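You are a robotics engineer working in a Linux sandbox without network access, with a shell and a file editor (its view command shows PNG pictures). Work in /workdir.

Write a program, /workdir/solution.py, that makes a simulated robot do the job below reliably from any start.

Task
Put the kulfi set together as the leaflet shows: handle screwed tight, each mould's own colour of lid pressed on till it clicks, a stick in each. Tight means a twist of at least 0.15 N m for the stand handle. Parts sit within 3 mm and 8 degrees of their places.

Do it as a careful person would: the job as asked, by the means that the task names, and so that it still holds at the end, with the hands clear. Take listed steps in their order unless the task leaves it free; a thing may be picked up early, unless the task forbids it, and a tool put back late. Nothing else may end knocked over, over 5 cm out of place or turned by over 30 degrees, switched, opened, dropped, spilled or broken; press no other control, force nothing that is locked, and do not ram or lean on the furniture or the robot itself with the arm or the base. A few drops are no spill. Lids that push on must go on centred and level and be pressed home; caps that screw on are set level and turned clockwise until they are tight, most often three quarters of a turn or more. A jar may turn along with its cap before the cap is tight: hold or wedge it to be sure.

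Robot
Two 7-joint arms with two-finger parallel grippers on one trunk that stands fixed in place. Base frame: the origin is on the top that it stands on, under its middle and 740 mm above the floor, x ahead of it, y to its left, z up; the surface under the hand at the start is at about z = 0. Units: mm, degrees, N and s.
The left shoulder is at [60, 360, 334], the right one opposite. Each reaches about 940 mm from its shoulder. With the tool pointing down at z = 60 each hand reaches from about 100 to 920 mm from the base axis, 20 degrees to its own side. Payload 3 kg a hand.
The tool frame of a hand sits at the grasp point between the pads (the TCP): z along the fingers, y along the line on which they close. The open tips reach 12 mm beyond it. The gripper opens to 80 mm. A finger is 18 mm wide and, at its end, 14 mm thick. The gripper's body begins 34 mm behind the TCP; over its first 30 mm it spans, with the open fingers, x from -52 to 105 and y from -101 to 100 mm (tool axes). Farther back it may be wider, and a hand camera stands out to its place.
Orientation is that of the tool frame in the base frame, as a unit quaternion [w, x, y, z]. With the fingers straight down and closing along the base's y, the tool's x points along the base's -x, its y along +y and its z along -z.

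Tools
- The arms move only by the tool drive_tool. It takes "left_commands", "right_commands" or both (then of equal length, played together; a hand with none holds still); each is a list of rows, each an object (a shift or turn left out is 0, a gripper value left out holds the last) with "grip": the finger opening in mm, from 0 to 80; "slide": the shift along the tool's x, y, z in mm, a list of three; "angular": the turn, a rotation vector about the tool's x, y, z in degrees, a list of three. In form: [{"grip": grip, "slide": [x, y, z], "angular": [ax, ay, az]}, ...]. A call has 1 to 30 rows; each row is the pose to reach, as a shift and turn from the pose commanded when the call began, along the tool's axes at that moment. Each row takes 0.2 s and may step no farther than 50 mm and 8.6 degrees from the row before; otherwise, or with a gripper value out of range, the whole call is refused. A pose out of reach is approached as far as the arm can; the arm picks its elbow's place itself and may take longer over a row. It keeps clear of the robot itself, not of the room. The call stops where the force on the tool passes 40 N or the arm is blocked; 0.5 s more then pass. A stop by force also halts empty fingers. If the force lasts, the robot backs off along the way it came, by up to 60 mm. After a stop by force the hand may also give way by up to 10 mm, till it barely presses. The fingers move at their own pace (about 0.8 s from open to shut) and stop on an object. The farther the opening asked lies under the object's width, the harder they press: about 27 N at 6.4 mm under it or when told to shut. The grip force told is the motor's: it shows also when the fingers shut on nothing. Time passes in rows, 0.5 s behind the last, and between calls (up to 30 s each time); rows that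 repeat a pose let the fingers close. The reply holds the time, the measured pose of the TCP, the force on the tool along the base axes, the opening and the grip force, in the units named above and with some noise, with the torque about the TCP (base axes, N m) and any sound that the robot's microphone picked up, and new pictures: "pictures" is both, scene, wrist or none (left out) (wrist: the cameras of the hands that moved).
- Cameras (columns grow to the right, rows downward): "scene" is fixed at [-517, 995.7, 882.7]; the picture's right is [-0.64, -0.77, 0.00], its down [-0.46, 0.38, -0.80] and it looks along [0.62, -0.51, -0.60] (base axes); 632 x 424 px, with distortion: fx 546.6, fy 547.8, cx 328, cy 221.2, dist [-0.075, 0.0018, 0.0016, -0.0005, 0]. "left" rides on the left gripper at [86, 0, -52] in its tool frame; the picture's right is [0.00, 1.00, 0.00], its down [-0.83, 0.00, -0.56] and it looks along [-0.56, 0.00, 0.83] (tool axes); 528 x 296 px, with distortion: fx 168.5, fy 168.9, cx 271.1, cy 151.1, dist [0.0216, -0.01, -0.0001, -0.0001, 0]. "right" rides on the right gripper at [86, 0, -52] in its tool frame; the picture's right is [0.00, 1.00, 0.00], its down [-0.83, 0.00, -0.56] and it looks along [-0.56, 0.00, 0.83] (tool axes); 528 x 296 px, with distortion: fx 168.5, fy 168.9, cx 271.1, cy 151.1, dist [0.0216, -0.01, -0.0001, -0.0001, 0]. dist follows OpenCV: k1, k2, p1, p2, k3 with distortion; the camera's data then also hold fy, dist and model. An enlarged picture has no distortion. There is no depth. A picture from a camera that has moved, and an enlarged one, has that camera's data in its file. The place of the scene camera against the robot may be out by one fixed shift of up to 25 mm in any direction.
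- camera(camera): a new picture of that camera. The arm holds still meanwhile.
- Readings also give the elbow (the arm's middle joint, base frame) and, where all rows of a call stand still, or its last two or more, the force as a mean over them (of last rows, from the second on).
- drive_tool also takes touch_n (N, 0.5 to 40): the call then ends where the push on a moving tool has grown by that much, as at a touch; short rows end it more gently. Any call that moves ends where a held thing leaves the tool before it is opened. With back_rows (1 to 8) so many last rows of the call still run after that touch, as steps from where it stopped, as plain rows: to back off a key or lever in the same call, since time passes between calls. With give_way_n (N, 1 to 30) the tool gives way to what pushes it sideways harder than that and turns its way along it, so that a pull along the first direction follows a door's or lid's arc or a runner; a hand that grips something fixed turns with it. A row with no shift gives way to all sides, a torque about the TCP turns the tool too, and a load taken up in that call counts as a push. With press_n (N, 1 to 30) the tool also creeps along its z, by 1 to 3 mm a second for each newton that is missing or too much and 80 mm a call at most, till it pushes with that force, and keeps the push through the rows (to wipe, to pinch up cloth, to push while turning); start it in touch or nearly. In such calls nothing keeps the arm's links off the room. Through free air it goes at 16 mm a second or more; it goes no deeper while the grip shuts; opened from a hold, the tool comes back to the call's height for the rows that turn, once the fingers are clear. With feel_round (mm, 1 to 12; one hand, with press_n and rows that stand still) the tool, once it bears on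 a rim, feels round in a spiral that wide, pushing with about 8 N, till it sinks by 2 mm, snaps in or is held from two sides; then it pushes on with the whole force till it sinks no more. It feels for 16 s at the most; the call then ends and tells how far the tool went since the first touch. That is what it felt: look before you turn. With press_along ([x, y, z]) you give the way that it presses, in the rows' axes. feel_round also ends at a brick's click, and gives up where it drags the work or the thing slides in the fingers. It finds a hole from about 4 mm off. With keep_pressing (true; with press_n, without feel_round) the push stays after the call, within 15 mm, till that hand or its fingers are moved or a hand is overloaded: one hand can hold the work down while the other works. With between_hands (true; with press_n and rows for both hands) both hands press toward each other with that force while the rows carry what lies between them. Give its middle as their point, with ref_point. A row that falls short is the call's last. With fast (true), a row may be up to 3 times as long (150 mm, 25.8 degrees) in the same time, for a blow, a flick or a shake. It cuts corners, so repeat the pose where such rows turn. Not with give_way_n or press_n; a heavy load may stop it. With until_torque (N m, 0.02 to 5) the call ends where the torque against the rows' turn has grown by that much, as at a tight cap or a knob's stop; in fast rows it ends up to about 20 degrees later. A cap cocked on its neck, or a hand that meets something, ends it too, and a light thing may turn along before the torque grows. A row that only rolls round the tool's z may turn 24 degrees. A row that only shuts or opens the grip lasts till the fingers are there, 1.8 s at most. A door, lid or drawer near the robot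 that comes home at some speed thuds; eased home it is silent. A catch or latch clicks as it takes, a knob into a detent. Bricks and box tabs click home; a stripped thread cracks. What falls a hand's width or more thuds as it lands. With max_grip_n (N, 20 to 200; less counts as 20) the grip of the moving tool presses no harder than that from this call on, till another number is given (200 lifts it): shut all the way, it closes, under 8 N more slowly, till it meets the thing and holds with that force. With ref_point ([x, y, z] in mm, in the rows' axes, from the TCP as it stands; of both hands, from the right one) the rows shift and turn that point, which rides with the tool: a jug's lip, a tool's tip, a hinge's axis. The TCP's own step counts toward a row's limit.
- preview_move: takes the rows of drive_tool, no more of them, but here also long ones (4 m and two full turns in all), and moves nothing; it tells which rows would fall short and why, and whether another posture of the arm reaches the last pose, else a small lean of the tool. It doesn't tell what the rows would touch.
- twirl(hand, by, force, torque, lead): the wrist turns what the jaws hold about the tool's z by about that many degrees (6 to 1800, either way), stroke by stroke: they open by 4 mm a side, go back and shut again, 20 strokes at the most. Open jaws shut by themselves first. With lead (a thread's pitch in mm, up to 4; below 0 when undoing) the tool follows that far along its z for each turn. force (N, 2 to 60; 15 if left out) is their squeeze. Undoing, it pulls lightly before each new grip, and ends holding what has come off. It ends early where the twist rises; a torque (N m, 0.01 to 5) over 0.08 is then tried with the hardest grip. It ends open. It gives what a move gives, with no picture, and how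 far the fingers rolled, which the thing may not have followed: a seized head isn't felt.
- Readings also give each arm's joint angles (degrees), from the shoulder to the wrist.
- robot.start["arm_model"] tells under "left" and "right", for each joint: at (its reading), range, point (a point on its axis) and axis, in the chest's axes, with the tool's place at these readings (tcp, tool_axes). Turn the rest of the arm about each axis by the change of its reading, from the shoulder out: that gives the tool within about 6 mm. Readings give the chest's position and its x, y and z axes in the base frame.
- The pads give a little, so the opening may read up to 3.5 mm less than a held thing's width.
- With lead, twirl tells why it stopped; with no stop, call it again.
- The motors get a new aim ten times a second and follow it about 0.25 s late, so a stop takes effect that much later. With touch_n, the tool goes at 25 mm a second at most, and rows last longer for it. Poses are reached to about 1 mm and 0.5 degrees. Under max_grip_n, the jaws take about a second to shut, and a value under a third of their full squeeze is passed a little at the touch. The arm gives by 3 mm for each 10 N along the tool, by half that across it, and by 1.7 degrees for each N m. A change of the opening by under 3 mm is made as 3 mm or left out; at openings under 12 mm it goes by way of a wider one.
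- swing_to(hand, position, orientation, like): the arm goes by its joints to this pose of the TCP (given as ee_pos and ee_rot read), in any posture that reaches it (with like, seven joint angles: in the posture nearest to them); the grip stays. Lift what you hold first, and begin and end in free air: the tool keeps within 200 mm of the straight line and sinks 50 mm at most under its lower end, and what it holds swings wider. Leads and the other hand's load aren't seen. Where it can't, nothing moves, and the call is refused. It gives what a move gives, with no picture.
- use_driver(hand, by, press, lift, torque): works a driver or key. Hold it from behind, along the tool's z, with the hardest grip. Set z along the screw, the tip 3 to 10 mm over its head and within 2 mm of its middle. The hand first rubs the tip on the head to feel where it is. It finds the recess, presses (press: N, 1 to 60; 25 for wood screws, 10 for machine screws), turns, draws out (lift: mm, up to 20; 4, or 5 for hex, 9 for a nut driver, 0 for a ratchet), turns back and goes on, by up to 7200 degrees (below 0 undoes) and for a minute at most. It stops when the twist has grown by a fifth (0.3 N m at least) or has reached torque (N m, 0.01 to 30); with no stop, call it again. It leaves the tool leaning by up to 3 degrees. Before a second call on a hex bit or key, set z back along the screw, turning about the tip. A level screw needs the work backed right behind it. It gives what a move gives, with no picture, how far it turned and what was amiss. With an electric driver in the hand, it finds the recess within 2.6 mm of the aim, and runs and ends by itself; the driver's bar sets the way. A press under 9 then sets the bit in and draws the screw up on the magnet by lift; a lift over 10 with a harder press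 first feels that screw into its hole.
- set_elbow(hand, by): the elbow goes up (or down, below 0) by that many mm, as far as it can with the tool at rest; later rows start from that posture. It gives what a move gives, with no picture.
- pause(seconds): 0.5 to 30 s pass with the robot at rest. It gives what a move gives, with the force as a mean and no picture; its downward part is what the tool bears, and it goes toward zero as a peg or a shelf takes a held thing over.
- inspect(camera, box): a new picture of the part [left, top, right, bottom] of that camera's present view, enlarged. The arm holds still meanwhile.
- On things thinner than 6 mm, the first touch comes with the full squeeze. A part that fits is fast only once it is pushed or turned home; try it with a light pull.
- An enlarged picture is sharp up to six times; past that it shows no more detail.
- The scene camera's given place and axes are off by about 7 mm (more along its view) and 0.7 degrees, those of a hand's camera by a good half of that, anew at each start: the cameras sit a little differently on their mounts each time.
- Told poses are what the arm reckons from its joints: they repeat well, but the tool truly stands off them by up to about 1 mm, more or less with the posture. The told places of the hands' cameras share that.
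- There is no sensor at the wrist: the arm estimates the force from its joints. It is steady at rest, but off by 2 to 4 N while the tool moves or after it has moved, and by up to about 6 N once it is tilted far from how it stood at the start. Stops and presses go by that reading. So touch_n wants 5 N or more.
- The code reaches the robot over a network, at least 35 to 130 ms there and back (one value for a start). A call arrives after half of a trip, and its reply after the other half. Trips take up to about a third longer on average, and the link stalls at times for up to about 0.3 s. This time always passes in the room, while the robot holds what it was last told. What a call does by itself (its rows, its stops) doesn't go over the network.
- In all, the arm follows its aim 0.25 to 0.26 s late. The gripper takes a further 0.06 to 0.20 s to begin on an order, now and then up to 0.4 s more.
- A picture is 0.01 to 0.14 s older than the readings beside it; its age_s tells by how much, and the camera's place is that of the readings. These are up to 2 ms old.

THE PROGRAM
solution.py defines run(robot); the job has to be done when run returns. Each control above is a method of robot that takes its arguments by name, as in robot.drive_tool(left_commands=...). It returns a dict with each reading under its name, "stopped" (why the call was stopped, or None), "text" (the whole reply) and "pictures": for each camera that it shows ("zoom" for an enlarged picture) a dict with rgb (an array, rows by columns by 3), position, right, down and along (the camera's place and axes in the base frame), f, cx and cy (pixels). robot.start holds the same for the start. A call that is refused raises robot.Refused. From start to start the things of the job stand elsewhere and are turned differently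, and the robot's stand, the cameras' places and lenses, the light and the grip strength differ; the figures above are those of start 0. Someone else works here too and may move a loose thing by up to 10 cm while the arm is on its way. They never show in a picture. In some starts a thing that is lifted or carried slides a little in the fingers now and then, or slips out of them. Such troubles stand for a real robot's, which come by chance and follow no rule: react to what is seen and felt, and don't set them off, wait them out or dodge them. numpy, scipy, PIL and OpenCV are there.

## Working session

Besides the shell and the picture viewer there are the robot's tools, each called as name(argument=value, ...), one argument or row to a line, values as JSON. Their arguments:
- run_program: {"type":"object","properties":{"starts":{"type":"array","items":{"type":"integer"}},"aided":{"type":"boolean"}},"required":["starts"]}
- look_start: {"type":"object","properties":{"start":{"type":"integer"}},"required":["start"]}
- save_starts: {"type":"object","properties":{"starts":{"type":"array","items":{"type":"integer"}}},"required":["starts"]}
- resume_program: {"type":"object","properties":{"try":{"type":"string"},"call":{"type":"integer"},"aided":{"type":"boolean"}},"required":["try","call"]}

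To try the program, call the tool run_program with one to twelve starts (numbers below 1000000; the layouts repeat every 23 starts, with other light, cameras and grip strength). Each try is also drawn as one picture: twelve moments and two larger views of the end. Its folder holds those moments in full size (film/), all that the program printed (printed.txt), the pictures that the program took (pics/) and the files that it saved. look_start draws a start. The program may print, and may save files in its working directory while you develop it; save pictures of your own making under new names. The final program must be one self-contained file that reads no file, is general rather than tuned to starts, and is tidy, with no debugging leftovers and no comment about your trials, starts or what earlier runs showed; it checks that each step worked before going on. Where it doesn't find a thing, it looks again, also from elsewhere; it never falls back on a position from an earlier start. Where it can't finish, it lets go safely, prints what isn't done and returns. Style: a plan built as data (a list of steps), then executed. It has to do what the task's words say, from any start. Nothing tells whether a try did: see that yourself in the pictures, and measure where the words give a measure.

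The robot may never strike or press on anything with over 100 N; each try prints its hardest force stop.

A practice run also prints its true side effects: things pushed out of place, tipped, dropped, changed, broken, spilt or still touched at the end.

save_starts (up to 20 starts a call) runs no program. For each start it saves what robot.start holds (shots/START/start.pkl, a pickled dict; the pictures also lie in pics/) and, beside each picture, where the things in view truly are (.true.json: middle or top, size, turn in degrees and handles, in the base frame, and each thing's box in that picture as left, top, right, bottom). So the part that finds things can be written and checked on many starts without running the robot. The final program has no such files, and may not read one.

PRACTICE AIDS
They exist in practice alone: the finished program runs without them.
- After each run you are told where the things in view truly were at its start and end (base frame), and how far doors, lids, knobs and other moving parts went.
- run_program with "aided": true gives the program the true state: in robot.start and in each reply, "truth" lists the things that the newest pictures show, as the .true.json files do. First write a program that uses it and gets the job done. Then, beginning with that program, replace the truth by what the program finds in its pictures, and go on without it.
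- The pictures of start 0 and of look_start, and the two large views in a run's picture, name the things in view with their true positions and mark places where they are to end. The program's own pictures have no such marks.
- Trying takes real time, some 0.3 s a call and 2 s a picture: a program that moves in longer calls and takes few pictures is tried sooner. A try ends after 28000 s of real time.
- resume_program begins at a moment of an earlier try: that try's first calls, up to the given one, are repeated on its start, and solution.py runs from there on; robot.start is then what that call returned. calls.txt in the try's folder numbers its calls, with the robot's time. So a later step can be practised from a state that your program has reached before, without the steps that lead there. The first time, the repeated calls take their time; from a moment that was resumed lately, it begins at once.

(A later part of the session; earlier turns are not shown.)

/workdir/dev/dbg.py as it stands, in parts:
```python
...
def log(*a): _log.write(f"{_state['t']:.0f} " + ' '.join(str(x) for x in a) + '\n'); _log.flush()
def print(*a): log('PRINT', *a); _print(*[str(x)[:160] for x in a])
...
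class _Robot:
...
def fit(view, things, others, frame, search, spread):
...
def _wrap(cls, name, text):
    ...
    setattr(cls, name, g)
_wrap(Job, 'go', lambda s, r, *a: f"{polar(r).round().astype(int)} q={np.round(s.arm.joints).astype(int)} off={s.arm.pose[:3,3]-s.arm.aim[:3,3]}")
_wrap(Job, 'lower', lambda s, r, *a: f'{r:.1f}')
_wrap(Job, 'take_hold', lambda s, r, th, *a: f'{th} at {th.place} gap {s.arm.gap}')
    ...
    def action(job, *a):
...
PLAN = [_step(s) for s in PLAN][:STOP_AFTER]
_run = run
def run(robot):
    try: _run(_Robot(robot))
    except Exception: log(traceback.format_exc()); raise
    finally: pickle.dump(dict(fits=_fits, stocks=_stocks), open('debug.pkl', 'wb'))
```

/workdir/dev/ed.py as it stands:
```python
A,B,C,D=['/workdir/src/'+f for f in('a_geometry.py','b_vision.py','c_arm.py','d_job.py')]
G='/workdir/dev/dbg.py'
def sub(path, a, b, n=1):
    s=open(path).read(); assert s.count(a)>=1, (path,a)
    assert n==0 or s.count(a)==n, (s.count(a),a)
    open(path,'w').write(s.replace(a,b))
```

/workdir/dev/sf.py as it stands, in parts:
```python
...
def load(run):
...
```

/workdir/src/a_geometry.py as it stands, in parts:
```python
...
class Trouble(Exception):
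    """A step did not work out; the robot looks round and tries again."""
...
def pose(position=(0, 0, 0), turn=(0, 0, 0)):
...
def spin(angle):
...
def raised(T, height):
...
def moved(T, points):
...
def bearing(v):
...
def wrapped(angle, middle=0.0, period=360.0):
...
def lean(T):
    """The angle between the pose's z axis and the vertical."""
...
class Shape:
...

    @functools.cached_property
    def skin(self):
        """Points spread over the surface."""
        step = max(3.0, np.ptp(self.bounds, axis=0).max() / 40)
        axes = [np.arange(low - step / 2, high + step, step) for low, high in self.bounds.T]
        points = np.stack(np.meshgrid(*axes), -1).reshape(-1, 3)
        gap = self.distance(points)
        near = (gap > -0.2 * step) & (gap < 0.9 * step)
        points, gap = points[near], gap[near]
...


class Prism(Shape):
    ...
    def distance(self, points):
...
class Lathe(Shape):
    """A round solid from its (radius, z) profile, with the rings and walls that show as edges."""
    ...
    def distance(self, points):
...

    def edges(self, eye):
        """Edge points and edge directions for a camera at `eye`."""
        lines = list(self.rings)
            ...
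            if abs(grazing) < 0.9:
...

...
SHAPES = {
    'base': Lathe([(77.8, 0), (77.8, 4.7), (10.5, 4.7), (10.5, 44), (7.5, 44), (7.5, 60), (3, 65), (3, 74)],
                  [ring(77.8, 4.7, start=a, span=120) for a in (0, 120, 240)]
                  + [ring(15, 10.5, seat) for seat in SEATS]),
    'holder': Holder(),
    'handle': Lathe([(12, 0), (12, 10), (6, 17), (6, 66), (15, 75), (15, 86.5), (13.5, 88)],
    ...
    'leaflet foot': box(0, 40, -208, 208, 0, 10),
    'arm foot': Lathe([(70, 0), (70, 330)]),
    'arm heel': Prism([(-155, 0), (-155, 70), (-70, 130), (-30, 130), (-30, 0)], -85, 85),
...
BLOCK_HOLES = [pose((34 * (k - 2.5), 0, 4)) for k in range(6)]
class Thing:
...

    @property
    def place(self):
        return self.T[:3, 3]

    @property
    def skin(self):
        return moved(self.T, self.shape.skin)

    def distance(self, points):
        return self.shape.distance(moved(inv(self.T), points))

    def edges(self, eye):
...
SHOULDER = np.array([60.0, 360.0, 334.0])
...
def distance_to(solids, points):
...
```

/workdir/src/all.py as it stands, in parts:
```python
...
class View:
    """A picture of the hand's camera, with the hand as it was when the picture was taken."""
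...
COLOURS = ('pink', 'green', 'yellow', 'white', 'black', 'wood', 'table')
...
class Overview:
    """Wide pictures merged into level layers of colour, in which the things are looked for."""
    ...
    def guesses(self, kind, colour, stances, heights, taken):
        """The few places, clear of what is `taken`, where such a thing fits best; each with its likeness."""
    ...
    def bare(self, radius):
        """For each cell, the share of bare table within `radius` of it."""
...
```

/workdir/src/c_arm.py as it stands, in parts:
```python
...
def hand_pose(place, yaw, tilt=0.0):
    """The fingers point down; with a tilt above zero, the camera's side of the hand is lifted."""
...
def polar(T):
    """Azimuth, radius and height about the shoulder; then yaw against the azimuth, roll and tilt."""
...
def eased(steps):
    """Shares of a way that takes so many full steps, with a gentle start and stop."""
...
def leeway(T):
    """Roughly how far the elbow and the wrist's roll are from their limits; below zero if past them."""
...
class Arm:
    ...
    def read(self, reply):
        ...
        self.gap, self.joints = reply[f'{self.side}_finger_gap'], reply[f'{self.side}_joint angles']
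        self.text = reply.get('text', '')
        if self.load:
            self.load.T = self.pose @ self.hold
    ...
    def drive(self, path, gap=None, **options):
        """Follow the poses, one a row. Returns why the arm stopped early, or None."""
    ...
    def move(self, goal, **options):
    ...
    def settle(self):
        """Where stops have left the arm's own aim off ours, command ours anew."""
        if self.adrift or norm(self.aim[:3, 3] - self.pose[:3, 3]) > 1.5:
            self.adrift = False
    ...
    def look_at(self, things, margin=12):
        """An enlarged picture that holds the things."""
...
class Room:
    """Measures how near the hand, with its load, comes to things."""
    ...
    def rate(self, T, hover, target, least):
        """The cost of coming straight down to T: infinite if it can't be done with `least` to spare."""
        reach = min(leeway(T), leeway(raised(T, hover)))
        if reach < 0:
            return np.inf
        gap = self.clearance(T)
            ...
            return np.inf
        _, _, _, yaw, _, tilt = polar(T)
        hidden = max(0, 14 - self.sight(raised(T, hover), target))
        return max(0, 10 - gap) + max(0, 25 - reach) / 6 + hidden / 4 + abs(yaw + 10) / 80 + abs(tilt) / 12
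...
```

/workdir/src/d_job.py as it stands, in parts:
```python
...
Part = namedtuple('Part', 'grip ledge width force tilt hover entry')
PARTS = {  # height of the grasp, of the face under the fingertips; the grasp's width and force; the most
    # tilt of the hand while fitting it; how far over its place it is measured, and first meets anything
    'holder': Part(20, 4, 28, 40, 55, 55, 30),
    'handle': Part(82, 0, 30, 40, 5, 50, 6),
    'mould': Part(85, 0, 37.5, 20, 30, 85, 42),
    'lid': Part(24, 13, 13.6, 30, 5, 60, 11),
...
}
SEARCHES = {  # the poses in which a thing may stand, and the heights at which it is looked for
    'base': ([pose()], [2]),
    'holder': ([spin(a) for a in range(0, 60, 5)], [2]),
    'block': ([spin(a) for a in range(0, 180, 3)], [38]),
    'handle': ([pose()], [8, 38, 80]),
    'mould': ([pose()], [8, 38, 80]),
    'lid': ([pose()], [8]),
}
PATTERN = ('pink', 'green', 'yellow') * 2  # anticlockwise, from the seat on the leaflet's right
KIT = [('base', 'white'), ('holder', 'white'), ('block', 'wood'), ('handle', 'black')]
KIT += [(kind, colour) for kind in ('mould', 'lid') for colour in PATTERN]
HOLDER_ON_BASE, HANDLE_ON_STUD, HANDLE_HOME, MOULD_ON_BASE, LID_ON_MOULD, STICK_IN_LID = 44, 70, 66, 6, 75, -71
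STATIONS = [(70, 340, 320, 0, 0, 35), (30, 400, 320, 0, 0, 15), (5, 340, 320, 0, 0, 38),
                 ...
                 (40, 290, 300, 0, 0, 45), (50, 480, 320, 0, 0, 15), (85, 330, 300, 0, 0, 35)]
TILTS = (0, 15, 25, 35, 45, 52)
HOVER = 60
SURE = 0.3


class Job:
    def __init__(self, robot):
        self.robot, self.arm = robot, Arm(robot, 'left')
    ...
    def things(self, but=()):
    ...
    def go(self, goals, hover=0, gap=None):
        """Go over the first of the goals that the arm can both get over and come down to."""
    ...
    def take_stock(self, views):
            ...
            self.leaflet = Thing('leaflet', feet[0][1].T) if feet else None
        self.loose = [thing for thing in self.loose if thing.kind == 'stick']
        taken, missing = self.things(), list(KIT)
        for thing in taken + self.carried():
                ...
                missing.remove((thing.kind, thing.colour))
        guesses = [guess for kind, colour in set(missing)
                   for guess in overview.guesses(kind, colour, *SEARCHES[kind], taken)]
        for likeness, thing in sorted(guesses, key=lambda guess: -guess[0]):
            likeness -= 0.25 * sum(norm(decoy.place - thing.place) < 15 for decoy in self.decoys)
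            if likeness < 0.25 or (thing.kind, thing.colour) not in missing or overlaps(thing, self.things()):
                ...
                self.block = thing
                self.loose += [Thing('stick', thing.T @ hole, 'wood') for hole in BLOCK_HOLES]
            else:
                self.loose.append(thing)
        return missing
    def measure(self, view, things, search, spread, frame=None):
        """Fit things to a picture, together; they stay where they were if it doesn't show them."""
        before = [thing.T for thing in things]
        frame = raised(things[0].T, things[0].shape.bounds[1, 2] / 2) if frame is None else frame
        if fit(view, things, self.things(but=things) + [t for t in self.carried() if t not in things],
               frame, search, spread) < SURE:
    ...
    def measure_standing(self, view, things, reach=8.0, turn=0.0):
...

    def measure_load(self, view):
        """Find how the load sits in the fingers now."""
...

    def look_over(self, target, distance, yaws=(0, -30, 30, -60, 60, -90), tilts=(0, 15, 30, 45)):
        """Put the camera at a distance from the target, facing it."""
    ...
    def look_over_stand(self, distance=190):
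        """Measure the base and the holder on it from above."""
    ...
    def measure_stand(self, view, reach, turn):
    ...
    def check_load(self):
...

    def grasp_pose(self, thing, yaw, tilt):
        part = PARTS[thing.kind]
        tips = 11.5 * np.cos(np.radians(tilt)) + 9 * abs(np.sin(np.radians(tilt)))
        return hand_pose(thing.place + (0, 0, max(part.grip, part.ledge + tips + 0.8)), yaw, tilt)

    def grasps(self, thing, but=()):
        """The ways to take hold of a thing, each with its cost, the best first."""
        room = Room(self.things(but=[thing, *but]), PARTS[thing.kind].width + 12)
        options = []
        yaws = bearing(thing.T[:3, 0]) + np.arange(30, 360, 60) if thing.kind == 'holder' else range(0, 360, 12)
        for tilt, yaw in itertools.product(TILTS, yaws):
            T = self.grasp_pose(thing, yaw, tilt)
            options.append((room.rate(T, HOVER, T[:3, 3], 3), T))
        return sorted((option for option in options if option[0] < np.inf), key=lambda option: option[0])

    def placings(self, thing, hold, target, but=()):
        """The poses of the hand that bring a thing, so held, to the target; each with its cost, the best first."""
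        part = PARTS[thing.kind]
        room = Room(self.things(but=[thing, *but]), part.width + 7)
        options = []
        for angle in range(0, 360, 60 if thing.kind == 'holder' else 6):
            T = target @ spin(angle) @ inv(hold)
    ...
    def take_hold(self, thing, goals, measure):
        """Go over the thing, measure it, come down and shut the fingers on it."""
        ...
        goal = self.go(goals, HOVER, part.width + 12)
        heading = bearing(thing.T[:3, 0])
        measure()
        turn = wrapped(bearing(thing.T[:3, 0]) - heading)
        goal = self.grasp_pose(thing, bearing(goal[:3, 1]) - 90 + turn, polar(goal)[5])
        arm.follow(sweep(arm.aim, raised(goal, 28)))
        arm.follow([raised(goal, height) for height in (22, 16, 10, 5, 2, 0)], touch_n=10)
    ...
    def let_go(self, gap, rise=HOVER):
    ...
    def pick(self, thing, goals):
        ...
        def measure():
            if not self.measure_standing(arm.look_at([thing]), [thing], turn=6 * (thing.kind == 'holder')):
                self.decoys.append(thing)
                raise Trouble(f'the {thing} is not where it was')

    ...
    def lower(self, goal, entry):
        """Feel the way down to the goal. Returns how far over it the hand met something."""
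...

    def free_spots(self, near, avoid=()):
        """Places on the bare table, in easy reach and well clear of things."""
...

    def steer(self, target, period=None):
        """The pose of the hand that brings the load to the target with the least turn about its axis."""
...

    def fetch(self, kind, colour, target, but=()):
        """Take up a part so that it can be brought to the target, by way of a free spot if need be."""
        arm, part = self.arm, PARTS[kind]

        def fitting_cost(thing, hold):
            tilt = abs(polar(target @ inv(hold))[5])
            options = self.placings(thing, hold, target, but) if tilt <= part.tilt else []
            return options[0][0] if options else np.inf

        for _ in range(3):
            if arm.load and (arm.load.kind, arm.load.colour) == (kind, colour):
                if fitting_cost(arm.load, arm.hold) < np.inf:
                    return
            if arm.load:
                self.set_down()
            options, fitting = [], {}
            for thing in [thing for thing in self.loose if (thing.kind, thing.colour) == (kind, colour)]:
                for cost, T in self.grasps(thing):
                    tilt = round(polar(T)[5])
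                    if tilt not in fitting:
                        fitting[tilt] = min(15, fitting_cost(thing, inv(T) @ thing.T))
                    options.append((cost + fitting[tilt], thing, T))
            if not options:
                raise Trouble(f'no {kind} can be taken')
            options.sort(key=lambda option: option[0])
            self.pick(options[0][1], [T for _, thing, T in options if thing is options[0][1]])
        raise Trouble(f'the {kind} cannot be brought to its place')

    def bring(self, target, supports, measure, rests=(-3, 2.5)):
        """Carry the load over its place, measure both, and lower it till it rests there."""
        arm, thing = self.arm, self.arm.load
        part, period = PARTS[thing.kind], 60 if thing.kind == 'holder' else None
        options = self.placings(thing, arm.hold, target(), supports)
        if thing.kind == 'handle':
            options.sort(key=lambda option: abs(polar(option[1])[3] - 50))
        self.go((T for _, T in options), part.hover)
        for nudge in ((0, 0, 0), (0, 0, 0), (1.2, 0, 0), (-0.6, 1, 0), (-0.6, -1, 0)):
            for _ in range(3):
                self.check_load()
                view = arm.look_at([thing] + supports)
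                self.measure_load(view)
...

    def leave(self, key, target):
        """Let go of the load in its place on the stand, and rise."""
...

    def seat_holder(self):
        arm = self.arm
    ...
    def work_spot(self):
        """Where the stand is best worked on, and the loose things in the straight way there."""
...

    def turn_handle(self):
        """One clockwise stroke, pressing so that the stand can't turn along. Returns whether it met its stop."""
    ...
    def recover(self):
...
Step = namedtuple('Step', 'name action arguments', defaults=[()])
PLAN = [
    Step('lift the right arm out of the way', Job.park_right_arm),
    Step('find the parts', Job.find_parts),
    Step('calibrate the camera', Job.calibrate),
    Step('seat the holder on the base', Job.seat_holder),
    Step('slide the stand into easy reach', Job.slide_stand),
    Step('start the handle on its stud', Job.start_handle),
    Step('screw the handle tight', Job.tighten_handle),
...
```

View /workdir/v/a.png

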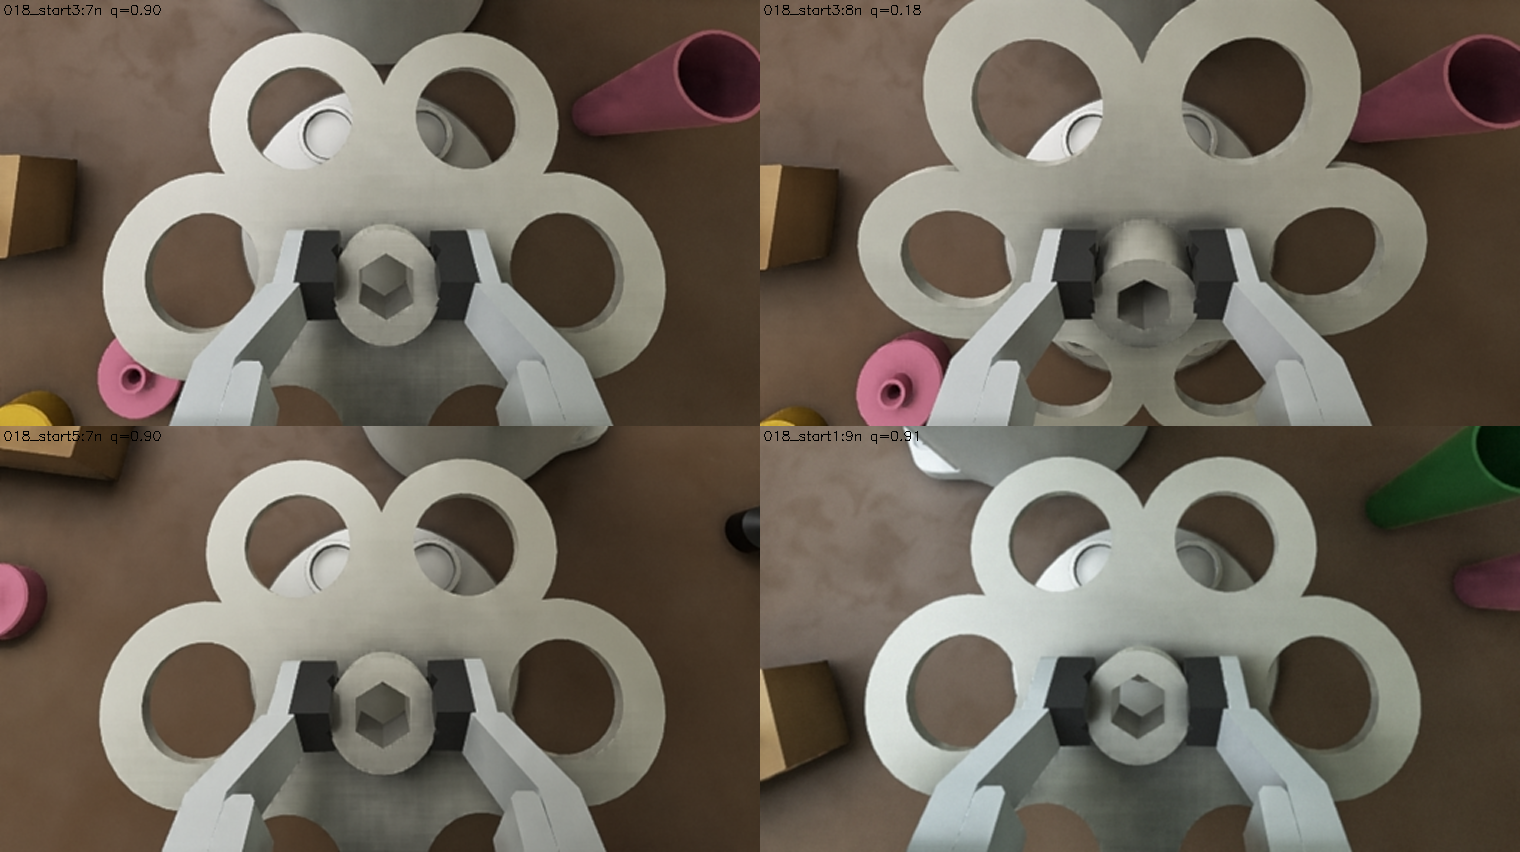

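View /workdir/runs/018_start3/film.png

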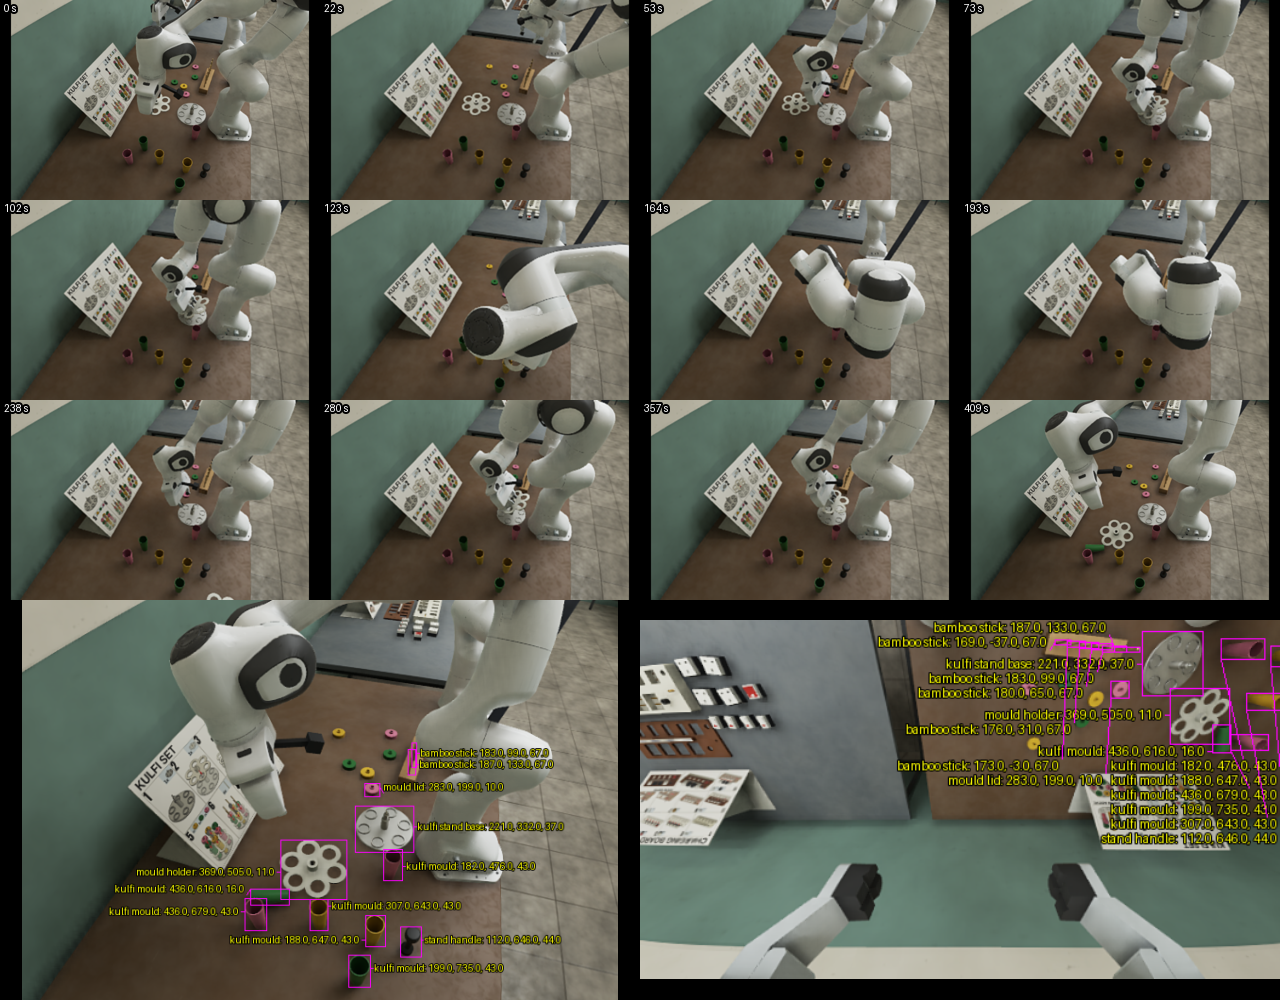

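```bash
cd /workdir && python3 dev/sf.py v/a.png 3 520 018_start19:25,29,33,37,24,27,41n,42n,14; python3 -c "
import sys; sys.path.insert(0,'dev')
from sf import *
D=load('018_start19')
print([f['picture']['rgb'].shape for f in D['fits'][20:34]], [round(f['picture']['f']) for f in D['fits'][20:34]])"
```

```text
[(296, 528, 3), (296, 528, 3), (296, 528, 3), (296, 528, 3), (296, 528, 3), (296, 528, 3), (296, 528, 3), (296, 528, 3), (296, 528, 3), (296, 528, 3), (296, 528, 3), (296, 528, 3), (296, 528, 3), (296, 528, 3)] [265, 266, 265, 265, 618, 208, 208, 618, 611, 206, 206, 618, 545, 277]
```

View /workdir/v/a.png

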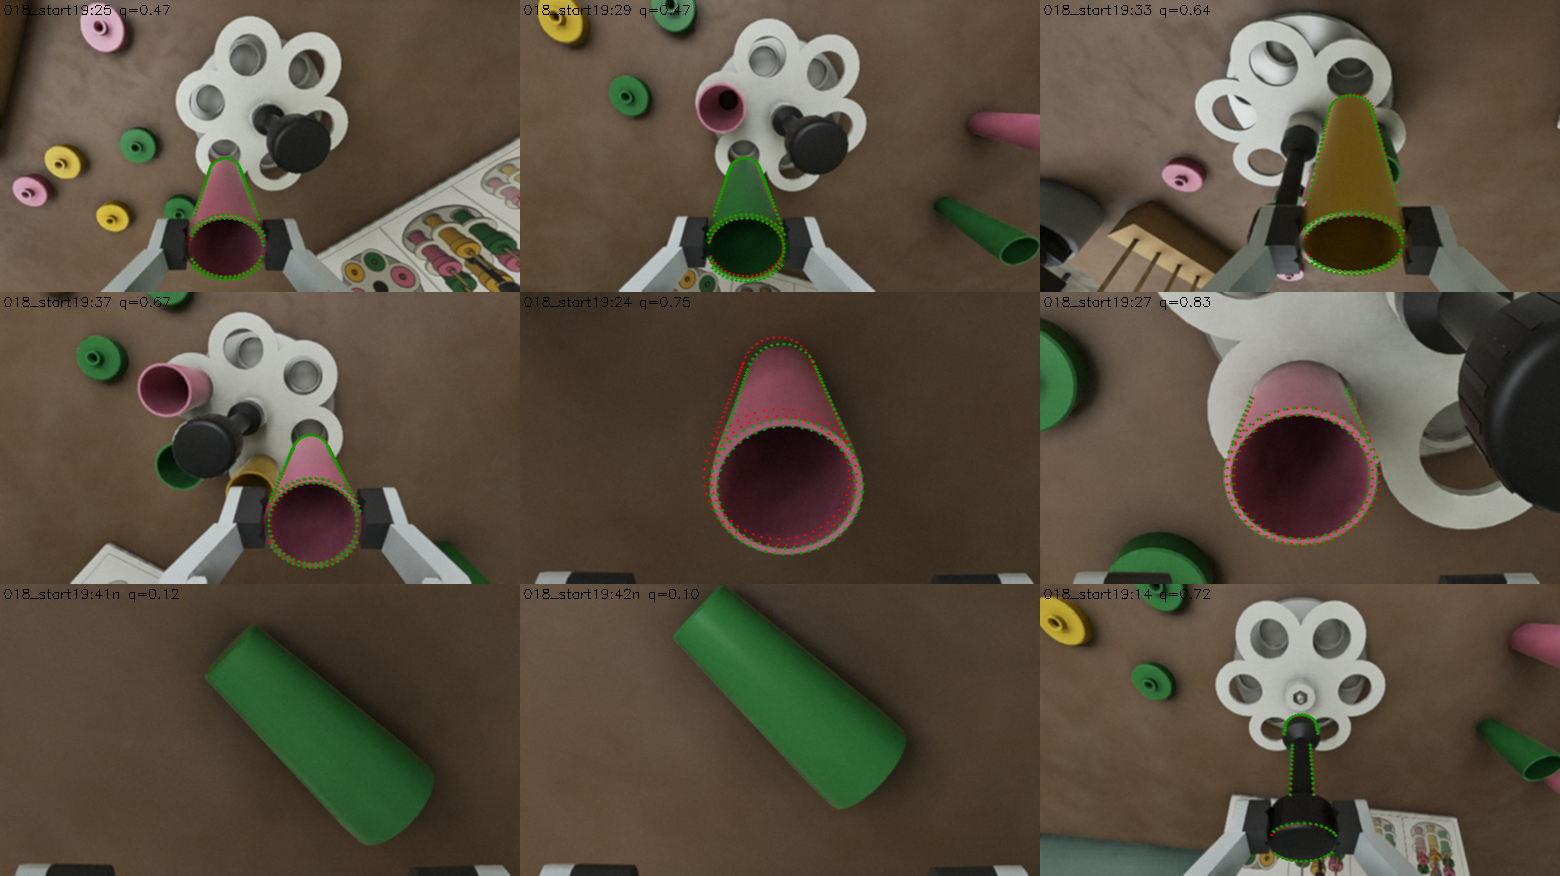

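```bash
cd /workdir && python3 - <<'EOF'
import sys; sys.path.insert(0,'dev')
from ed import *
sub(A,"'arm foot': Lathe([(70, 0), (70, 330)]),","'arm foot': Lathe([(95, 0), (95, 125), (70, 150), (70, 330)]),")
sub(A,'''    def edges(self, eye):
        """Edge points and edge directions for a camera at `eye`."""''','''    @functools.cached_property
    def lying(self):
        """The pose on its side, with its middle over the origin and its top end towards x."""
        slope = np.degrees(np.arctan2(self.radius - self.radii[0], self.heights[self.radii.argmax()]))
        return pose((-self.height / 2, 0, self.radii[0]), (0, 90 - slope, 0))

    def edges(self, eye):
        """Edge points and edge directions for a camera at `eye`."""''')
sub(A,'''    @property
    def skin(self):
        return moved''','''    @property
    def middle(self):
        return moved(self.T, self.shape.bounds.mean(0))

    @property
    def fallen(self):
        return lean(self.T) > 45

    @property
    def skin(self):
        return moved''')
sub(C,'''        """Where stops have left the arm's own aim off ours, command ours anew."""
''','''        """Lift an elbow that has sagged. Where stops have left the arm's own aim off ours, command ours anew."""
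        if self.elbow < 570:
            self.read(self.robot.set_elbow(hand=self.side, by=150))
''')
sub(C,"        self.text = reply.get('text', '')\n","        self.elbow, self.text = reply[f'{self.side}_elbow'][2], reply.get('text', '')\n")
sub(C,"""        reach = min(leeway(T), leeway(raised(T, hover)))
        if reach < 0:
""","""        _, _, _, yaw, roll, tilt = polar(T)
        reach = min(leeway(T), leeway(raised(T, hover)))
        if reach < 0 or abs(roll) > 7 or not -55 < tilt < 68:
""")
sub(C,"        _, _, _, yaw, _, tilt = polar(T)\n","")

sub(D,"""    'holder': Part(20, 4,""","""    'base': Part(44, 10, 21, 40, 0, 0, 0),
    'holder': Part(20, 4,""")
sub(D,"""SEARCHES = {  # the poses in which a thing may stand, and the heights at which it is looked for
    'base': ([pose()], [2]),
    'holder': ([spin(a) for a in range(0, 60, 5)], [2]),
    'block': ([spin(a) for a in range(0, 180, 3)], [38]),
    'handle': ([pose()], [8, 38, 80]),
    'mould': ([pose()], [8, 38, 80]),
    'lid': ([pose()], [8]),
}
""","""SEARCHES = [  # the poses in which a thing may rest, and the heights at which it is looked for
    ('base', [pose()], [2]),
    ('holder', [spin(a) for a in range(0, 60, 5)], [2]),
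    ('block', [spin(a) for a in range(0, 180, 3)], [38]),
    ('handle', [pose()], [8, 38, 80]),
    ('handle', [spin(a) @ SHAPES['handle'].lying for a in range(0, 360, 10)], [14]),
    ('mould', [pose()], [8, 38, 80]),
    ('mould', [spin(a) @ SHAPES['mould'].lying for a in range(0, 360, 10)], [16]),
    ('lid', [pose()], [8]),
    ('stick', [spin(a) @ SHAPES['stick'].lying for a in range(0, 180, 3)], [3]),
]
""")
sub(D,"for kind in ('mould', 'lid') for colour in PATTERN]\n","for kind in ('mould', 'lid') for colour in PATTERN] + [('stick', 'wood')] * 6\n")
sub(D,"TILTS = (0, 15, 25, 35, 45, 52)","TILTS = (0, 15, 25, 35, 45, 52)")
sub(D,"""        self.loose = [thing for thing in self.loose if thing.kind == 'stick']
""","""        self.loose = [thing for thing in self.loose if thing.kind == 'stick' and not thing.fallen]
""")
sub(D,"""        guesses = [guess for kind, colour in set(missing)
                   for guess in overview.guesses(kind, colour, *SEARCHES[kind], taken)]
""","""        guesses = [guess for kind, stances, heights in SEARCHES for colour in COLOURS
                   if (kind, colour) in missing and (self.block or kind != 'stick')
                   for guess in overview.guesses(kind, colour, stances, heights, taken)]
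""")
sub(D,"""                self.loose += [Thing('stick', thing.T @ hole, 'wood') for hole in BLOCK_HOLES]
""","""                self.loose += [Thing('stick', thing.T @ hole, 'wood') for hole in BLOCK_HOLES]
                missing = [item for item in missing if item[0] != 'stick']
""")
sub(D,"norm(decoy.place - thing.place) < 15 for decoy in self.decoys)","norm(decoy.middle - thing.middle) < 15 for decoy in self.decoys)")
sub(D,'''        frame = raised(things[0].T, things[0].shape.bounds[1, 2] / 2) if frame is None else frame
''','''        frame = pose(things[0].middle) if frame is None else frame
''')
s=open(D).read()
a=s.index("    def measure_load(self, view):"); b=s.index("    def look_over(self")
s=s[:a]+'''    def measure_load(self):
        """Find how the load sits in the fingers now; it may have slid or swung."""
        arm, thing = self.arm, self.arm.load
        self.check_load()
        frame = pose(arm.pose[:3, 3], (0, 0, bearing(arm.pose[:3, 1]) - 90))
        twist = 3 if thing.kind == 'holder' else 0
        for margin, search, spread in ((12, (3, 1, 5, 0, 5, twist), (1.2, 0.4, 2, 0.4, 2, twist + 0.01)),
                                       (70, (9, 0, 18, 0, 32, 0), (5, 0.4, 9, 0.4, 12, twist + 0.01))):
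            view = arm.look_at([thing], margin)
            if self.measure(view, [thing], search, spread, frame):
                arm.hold = inv(view.hand) @ thing.T
                return
        raise Trouble(f'the {thing} is not to be seen in the fingers')

    def measure_fallen(self, thing):
        """Look at a lying thing from above, and tell its two ends apart."""
        self.look_over(thing.middle, 190)
        view, frame = self.arm.look_at([thing], 22), pose(thing.middle)
        results = []
        for turn in (0, 180):
            trial = Thing(thing.kind, frame @ spin(turn) @ inv(frame) @ thing.T)
            others = self.things(but=[thing])
            results.append((fit(view, [trial], others, frame, (14, 14, 0, 0, 0, 14), (9, 9, 1, 1, 1, 9)), trial.T))
        quality, T = max(results, key=lambda result: result[0])
        if quality < SURE:
            self.decoys.append(thing)
            raise Trouble(f'the {thing} does not lie there')
        thing.T = T

'''+s[b:]
a=s.index("    def grasp_pose("); b=s.index("    def placings(")
s=s[:a]+'''    def grasp_pose(self, thing, yaw, tilt):
        part = PARTS[thing.kind]
        along, ledge = (min(part.grip, thing.shape.height - 8), 0) if thing.fallen else (part.grip, part.ledge)
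        point = moved(thing.T, np.array([0, 0, along]))
        tips = 11.5 * np.cos(np.radians(tilt)) + 9 * abs(np.sin(np.radians(tilt)))
        point[2] = max(point[2], thing.skin[:, 2].min() + ledge + tips + 0.8)
        return hand_pose(point, yaw, tilt)

    def grasps(self, thing, but=()):
        """The ways to take hold of a thing, each with its cost, the best first."""
        room = Room(self.things(but=[thing, *but]), PARTS[thing.kind].width + 12)
        if thing.fallen:
            ways = itertools.product((-27, -15) + TILTS, heading(thing) + np.array([0, 180]))
        elif thing.kind == 'holder':
            ways = itertools.product(TILTS, heading(thing) + np.arange(30, 360, 60))
        else:
            ways = itertools.product(TILTS, range(0, 360, 12))
        poses = [self.grasp_pose(thing, yaw, tilt) for tilt, yaw in ways]
        return ranked((room.rate(T, HOVER, T[:3, 3], 1.5), T) for T in poses)

'''+s[b:]
s=s.replace('''        options = []
        for angle in range(0, 360, 60 if thing.kind == 'holder' else 6):
            T = target @ spin(angle) @ inv(hold)
            options.append((room.rate(T, part.hover, target[:3, 3] + (0, 0, part.entry), 1), T))
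        return sorted((option for option in options if option[0] < np.inf), key=lambda option: option[0])
''','''        poses = [target @ spin(angle) @ inv(hold) for angle in range(0, 360, 60 if thing.kind == 'holder' else 6)]
        return ranked((room.rate(T, part.hover, target[:3, 3] + (0, 0, part.entry), 1), T) for T in poses)
''')
s=s.replace('''        heading = bearing(thing.T[:3, 0])
        measure()
        turn = wrapped(bearing(thing.T[:3, 0]) - heading)
        goal = self.grasp_pose(thing, bearing(goal[:3, 1]) - 90 + turn, polar(goal)[5])
''','''        yaw = bearing(goal[:3, 1]) - 90 - heading(thing)
        measure()
        goal = self.grasp_pose(thing, heading(thing) + yaw, polar(goal)[5])
''')
s=s.replace('''            if not self.measure_standing(arm.look_at([thing]), [thing], turn=6 * (thing.kind == 'holder')):
                self.decoys.append(thing)
''','''            turn = 6 * (thing.fallen or thing.kind == 'holder')
            if not self.measure_standing(arm.look_at([thing]), [thing], turn=turn):
                self.decoys.append(thing)
                self.loose.remove(thing)
''')
a=s.index("    def free_spots("); b=s.index("    def steer(")
s=s[:a]+'''    def free_spots(self, near, size, avoid):
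        """Places on the bare table, in easy reach and well clear of things."""
        points = self.overview.points(2)[::3, ::3]
        radius = norm((points - SHOULDER)[..., :2], axis=-1)
        room = np.minimum(distance_to(self.things(), points), self.leaflet.distance(points) - 40)
        for place in avoid:
            room = np.minimum(room, norm((points - place)[..., :2], axis=-1) - 86)
        room -= size
        cost = 0.05 * norm(points - near, axis=-1) + np.maximum(0, 60 - room) + abs(radius - 400) / 15
        cost[(radius < 325) | (radius > 600) | (room < 8) | (self.overview.bare(150)[::3, ::3] < 0.4)] = np.inf
        for _ in range(8):
            spot = points.reshape(-1, 3)[cost.argmin()] * (1, 1, 0)
            if cost.min() < np.inf:
                yield pose(spot, (0, 0, bearing(spot - SHOULDER)))
            cost[norm(points - spot, axis=-1) < 45] = np.inf

    def set_down(self, avoid=()):
        """Put the load on a free spot of the table: upright if it can be, else lying so that it can be righted."""
        arm, thing = self.arm, self.arm.load
        stances = [(pose(), thing.shape.radius)] * (thing.kind != 'stick') + [(thing.shape.lying, 60)]
        goals = (T for stance, size in stances for spot in self.free_spots(thing.place, size, avoid)
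                 for _, T in self.placings(thing, arm.hold, spot @ stance)[:2])
        spot = self.go(goals, 30) @ arm.hold
        self.measure_load()
        self.lower(self.steer(spot), 6)
        thing.T = spot @ spin(bearing((inv(spot) @ thing.T)[:3, 0]))
        self.loose.append(thing)
        self.let_go(PARTS[thing.kind].width + 12)

'''+s[b:]
a=s.index("    def fetch("); b=s.index("    def leave(")
s=s[:a]+'''    def fetch(self, kind, colour, target, but=()):
        """Take up a part so that it can be brought to the target, by way of a free spot if need be."""
        arm, part = self.arm, PARTS[kind]

        def fitting_cost(thing, hold):
            """What it takes to fit a thing so held: DETOUR for each time that it must be put down first."""
            tilt = polar(target @ inv(hold))[5]
            options = self.placings(thing, hold, target, but) if abs(tilt) <= part.tilt else []
            return options[0][0] if options else DETOUR * (1 if -55 < tilt < 68 else 2)

        for _ in range(4):
            if arm.load and (arm.load.kind, arm.load.colour) == (kind, colour):
                if fitting_cost(arm.load, arm.hold) < DETOUR:
                    return
            if arm.load:
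                self.set_down()
            options, costs = [], {}
            for thing in [thing for thing in self.loose if (thing.kind, thing.colour) == (kind, colour)]:
                if thing.fallen:
                    self.measure_fallen(thing)
                for cost, T in self.grasps(thing):
                    hold = inv(T) @ thing.T
                    tilt = round(polar(target @ inv(hold))[5])
                    if tilt not in costs:
                        costs[tilt] = fitting_cost(thing, hold)
                    options.append((cost + costs[tilt] - DETOUR * thing.fallen, thing, T))
            if not options:
                raise Trouble(f'no {kind} can be taken')
            options = ranked(options)
            self.pick(options[0][1], [T for _, thing, T in options if thing is options[0][1]])
        raise Trouble(f'the {kind} cannot be brought to its place')

    def line_up(self, target, supports, measure):
        """Hold the load over its place and measure both. Returns the pose of the hand that puts it there."""
        arm, thing = self.arm, self.arm.load
        part = PARTS[thing.kind]
        for _ in range(3):
            options = self.placings(thing, arm.hold, target(), supports)
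            if thing.kind == 'handle':
                options.sort(key=lambda option: abs(polar(option[1])[3] - 50))
            self.go((T for _, T in options), part.hover)
            self.measure_load()
            measure(arm.look_at(supports))
            goal = self.steer(target(), 60 if thing.kind == 'holder' else None)
            change = inv(arm.aim) @ raised(goal, part.hover)
            if lean(change) < 3 and norm(change[:3, 3]) < 7:
                return goal
        raise Trouble(f'the {thing} does not stay put in the fingers')

    def bring(self, target, supports, measure, rests=(-3, 2.5)):
        """Carry the load over its place and lower it till it rests there."""
        arm, thing = self.arm, self.arm.load
        part = PARTS[thing.kind]
        for nudge in ((0, 0, 0), (0, 0, 0), (1.2, 0, 0), (-0.6, 1, 0), (-0.6, -1, 0)):
            goal = pose(nudge) @ self.line_up(target, supports, measure)
            arm.move(raised(goal, part.hover))
            if rests[0] < self.lower(goal, part.entry) < rests[1]:
                return goal
            arm.move(raised(goal, part.hover))
        raise Trouble(f'the {thing} does not go into its place')

'''+s[b:]
a=s.index("    def seat_holder("); b=s.index("    def turn_handle(")
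s=s[:a]+'''    def work_spot(self, least, wanted):
        """The best place for the stand at `least` so far from the arm, and the loose things in the way there."""
        start = self.stand['base'].place
        others = self.things(but=self.stand.values())
        movable = [thing for thing in self.loose if thing.kind != 'stick' or thing.fallen]
        points = self.overview.points(2)[::2, ::2].reshape(-1, 3)
        radius = norm((points - SHOULDER)[:, :2], axis=1)
        keep = (radius > least) & (radius < 515) & (self.overview.bare(150)[::2, ::2].ravel() > 0.3)
        keep &= norm(points - start, axis=1) < 400
        points, radius = points[keep], radius[keep]
        ways = start + (0, 0, 2) + np.linspace(0.2, 1, 17)[:, None, None] * (points - start) * (1, 1, 0)
        blocked = np.array([t.distance(ways).min(0) < (83 if t.kind == 'holder' else 93) for t in movable])
        cost = 60 * blocked.sum(0) + 0.03 * norm(points - start, axis=1) + 0.2 * np.maximum(0, wanted - radius)
        cost += 0.6 * np.maximum(0, 150 - self.leaflet.distance(points))
        cost += sum(0.4 * np.maximum(0, (125 if t.kind == 'lid' else 105) - t.distance(points))
                    for t in self.loose if t.kind != 'holder')
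        for thing in others:
            if thing not in movable:
                cost += 1000 * (thing.distance(ways).min(0) < min(88, thing.distance(start + (0, 0, 2)) - 1))
        best = cost.argmin()
        return points[best] * (1, 1, 0), [thing for thing, hit in zip(movable, blocked[:, best]) if hit]

    def slide_stand(self, least, wanted):
        """Slide the stand, by its post or its hub, to where the hand can work on it."""
        arm, base = self.arm, self.stand['base']
        top = self.stand.get('holder', base)
        if arm.load:
            self.set_down()
        self.look_over_stand()
        if norm((base.place - SHOULDER)[:2]) > wanted:
            return
        spot, in_the_way = self.work_spot(least, wanted)
        for thing in in_the_way:
            if thing.fallen:
                self.measure_fallen(thing)
            self.pick(thing, [T for _, T in self.grasps(thing)])
            self.set_down(avoid=np.linspace(base.place, spot, 9))
        for _ in range(4):
            way = (spot - base.place) * (1, 1, 0)
            if norm(way) < 8:
                return
            room = Room(self.things(but=[base, top]), 44)

            def share_of_way(T):
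                steps = ((s, pose(s * way) @ T) for s in np.linspace(0.1, 1, 10))
                return next((s - 0.1 for s, U in steps if room.rate(U, HOVER, U[:3, 3], 6) == np.inf), 1)

            grasps = ranked((cost - 10 * share_of_way(T), T) for cost, T in self.grasps(top, [base])[:30])
            self.take_hold(top, [T for _, T in grasps], lambda: self.measure_stand(arm.look_at([top]), 6, 4))
            way, before = (spot - base.place) * (1, 1, 0) * share_of_way(arm.aim), arm.pose
            stopped = arm.drive([pose(share * way) @ raised(arm.aim, 1) for share in eased(norm(way) / 14)])
            for thing in {base, top}:
                thing.T = pose((arm.pose - before)[:3, 3] * (1, 1, 0)) @ thing.T
            self.let_go(PARTS[top.kind].width + 12)
            if stopped:
                raise Trouble(f'the stand does not slide: {stopped}')
            self.look_over_stand()
        raise Trouble('the stand does not get to the work spot')

    def seat_holder(self):
        arm, base = self.arm, self.stand['base']
        if arm.load:
            self.set_down()
        self.look_over_stand()
        right = heading(self.leaflet) - 90
        base.T = base.T @ spin(60 * round((right - heading(base)) / 60))
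        target = raised(base.T, HOLDER_ON_BASE)
        self.fetch('holder', 'white', target, [base])
        self.bring(lambda: target, [base], lambda view: None)
        self.leave('holder', target).T = target
        self.look_over_stand()

'''+s[b:]
s=s.replace("""    Step('seat the holder on the base', Job.seat_holder),
    Step('slide the stand into easy reach', Job.slide_stand),
""","""    Step('slide the base clear of the arm', Job.slide_stand, (200, 220)),
    Step('seat the holder on the base', Job.seat_holder),
    Step('slide the stand into easy reach', Job.slide_stand, (365, 385)),
""")
s=s.replace("HOVER = 60\n","HOVER = 60\nDETOUR = 20\n")
s=s.replace('''class Job:
''','''def heading(thing):
    """The bearing of a standing thing's x axis, or of a lying thing's top end."""
    return bearing(thing.T[:3, 2 if thing.fallen else 0])


def ranked(options):
    """The options, each led by its cost, that can be done at all; the cheapest first."""
    return sorted((option for option in options if option[0] < np.inf), key=lambda option: option[0])


class Job:
''')
open(D,'w').write(s)
sub(G,"""_run = run
""","""_run = run
if SKIP:
    def _run(robot):
        job = Job(robot); dirty = False
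        for step in PLAN:
            for k in range(3):
                try:
                    if dirty: job.recover()
                    dirty = False; step.action(job, *step.arguments); break
                except (Trouble, robot.Refused) as trouble:
                    log('TROUBLE', step.name, trouble); dirty = True
                except KeyError as e:
                    log('SKIPPED', e); break
            else:
                print('FAILED', step.name)
                if not step.name.startswith(('stand', 'press', 'put')): return
""")
sub(G,"_wrap(Job, 'lower'","_wrap(Job, 'set_down', lambda s, r, *a: f'{s.loose[-1]} at {s.loose[-1].middle} lean {lean(s.loose[-1].T):.0f}')\n_wrap(Job, 'lower'")
sub(G,"q={np.round(s.arm.joints).astype(int)} off","q={np.round(s.arm.joints).astype(int)} e{s.arm.elbow:.0f} off")
sub('/workdir/dev/build','echo "STOP_AFTER = ${1:-99}"','echo "STOP_AFTER = ${1:-99}; SKIP = ${SKIP:-0}"')
EOF
SKIP=1 dev/build; cat > dev/st.py <<'EOF'
"""st.py run[:k] ... replay take_stock on the stored views, listing the guesses"""
import sys; sys.path.insert(0,'/workdir/dev')
from sf import *
import time
np.set_printoptions(precision=0,suppress=True,linewidth=220)
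for a in sys.argv[1:]:
    run,k=a.split(':'); S=load(run)['stocks'][int(k)]
    views=[View(p,S['mount'],S['in_hand'],g) for p,g in S['views']]
    t=time.time(); O=Overview(views)
    taken=[Thing(k,T,c) for k,T,c in S['things'] if k not in('mould','lid','handle','holder') or T[2,3]>3]
    for kind,st,h in SEARCHES[3:]:
        for col in {c for k,c in KIT if k==kind}:
            g=sorted(O.guesses(kind,col,st,h,taken),key=lambda g:-g[0])[:3]
            if g: print(kind,col,'lying' if len(st)>1 else '',[(round(float(l),2),*th.middle[:2].round().astype(int).tolist(),round(heading(th))) for l,th in g])
    print(a,time.time()-t)
EOF
python3 dev/st.py 018_start19:2 018_start5:-1
```

```text
1328 src/all.py
handle black  [(0.28, 390, 120, 0), (0.17, -66, -39, 0), (0.14, -57, -15, 0)]
handle black lying [(0.22, -60, -54, 90), (0.2, -90, -45, 30), (0.09, 795, -69, -90)]
mould yellow  [(0.81, 156, 513, 0), (0.34, 264, -72, 0), (0.34, 261, -99, 0)]
mould green  [(0.39, 300, -9, 0), (0.38, 414, 402, 0), (0.32, 399, -33, 0)]
mould pink  [(0.5, 201, 51, 0), (0.3, 258, -144, 0), (0.26, 267, -168, 0)]
mould yellow lying [(0.44, 135, 525, 150), (0.44, 378, -120, 180), (0.43, 333, -126, 20)]
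mould green lying [(0.87, 435, 423, 50), (0.53, 453, 444, -130), (0.48, 417, 405, 50)]
mould pink lying [(0.43, 258, -189, 80), (0.43, 201, 57, -120), (0.43, 189, 33, 60)]
lid yellow  [(0.89, 357, -126, 0), (0.81, 261, -114, 0), (0.39, 156, 489, 0)]
lid green  [(0.8, 303, -21, 0), (0.79, 405, -45, 0), (0.44, 420, 405, 0)]
lid pink  [(0.87, 192, 39, 0), (0.79, 261, -180, 0), (0.26, 384, 24, 0)]
stick wood lying [(0.22, 171, -237, 18), (0.21, 144, -246, 18), (0.15, 132, -204, 111)]
018_start19:2 4.217005014419556
handle black  [(0.43, 99, 552, 0), (0.26, 738, 762, 0), (0.22, 750, 720, 0)]
handle black lying [(0.27, 75, 567, -40), (0.25, 741, 762, 10), (0.19, -75, -42, 40)]
mould yellow  [(0.86, 264, 639, 0), (0.45, 375, 750, 0), (0.38, 345, -6, 0)]
mould green  [(0.53, 222, 774, 0), (0.42, 435, 534, 0), (0.39, 231, 750, 0)]
mould pink  [(0.56, 393, 669, 0), (0.46, 315, 519, 0), (0.42, 267, 129, 0)]
mould yellow lying [(0.44, 255, 663, 110), (0.39, 264, 639, 120), (0.39, 381, 795, 80)]
mould green lying [(0.71, 207, 807, 110), (0.5, 198, 831, -70), (0.49, 216, 783, 110)]
mould pink lying [(0.45, 294, 126, 150), (0.44, 267, 120, 60), (0.44, 258, -96, 80)]
lid yellow  [(0.75, 354, -45, 0), (0.52, 282, 33, 0), (0.35, 381, 801, 0)]
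lid green  [(0.54, 429, 21, 0), (0.54, 393, 108, 0), (0.41, 195, 834, 0)]
lid pink  [(0.9, 261, -90, 0), (0.86, 276, 135, 0), (0.35, 309, 525, 0)]
stick wood lying [(0.22, 132, -120, 60), (0.18, 120, -144, 63), (0.17, 162, 159, 6)]
018_start5:-1 3.9148545265197754
```

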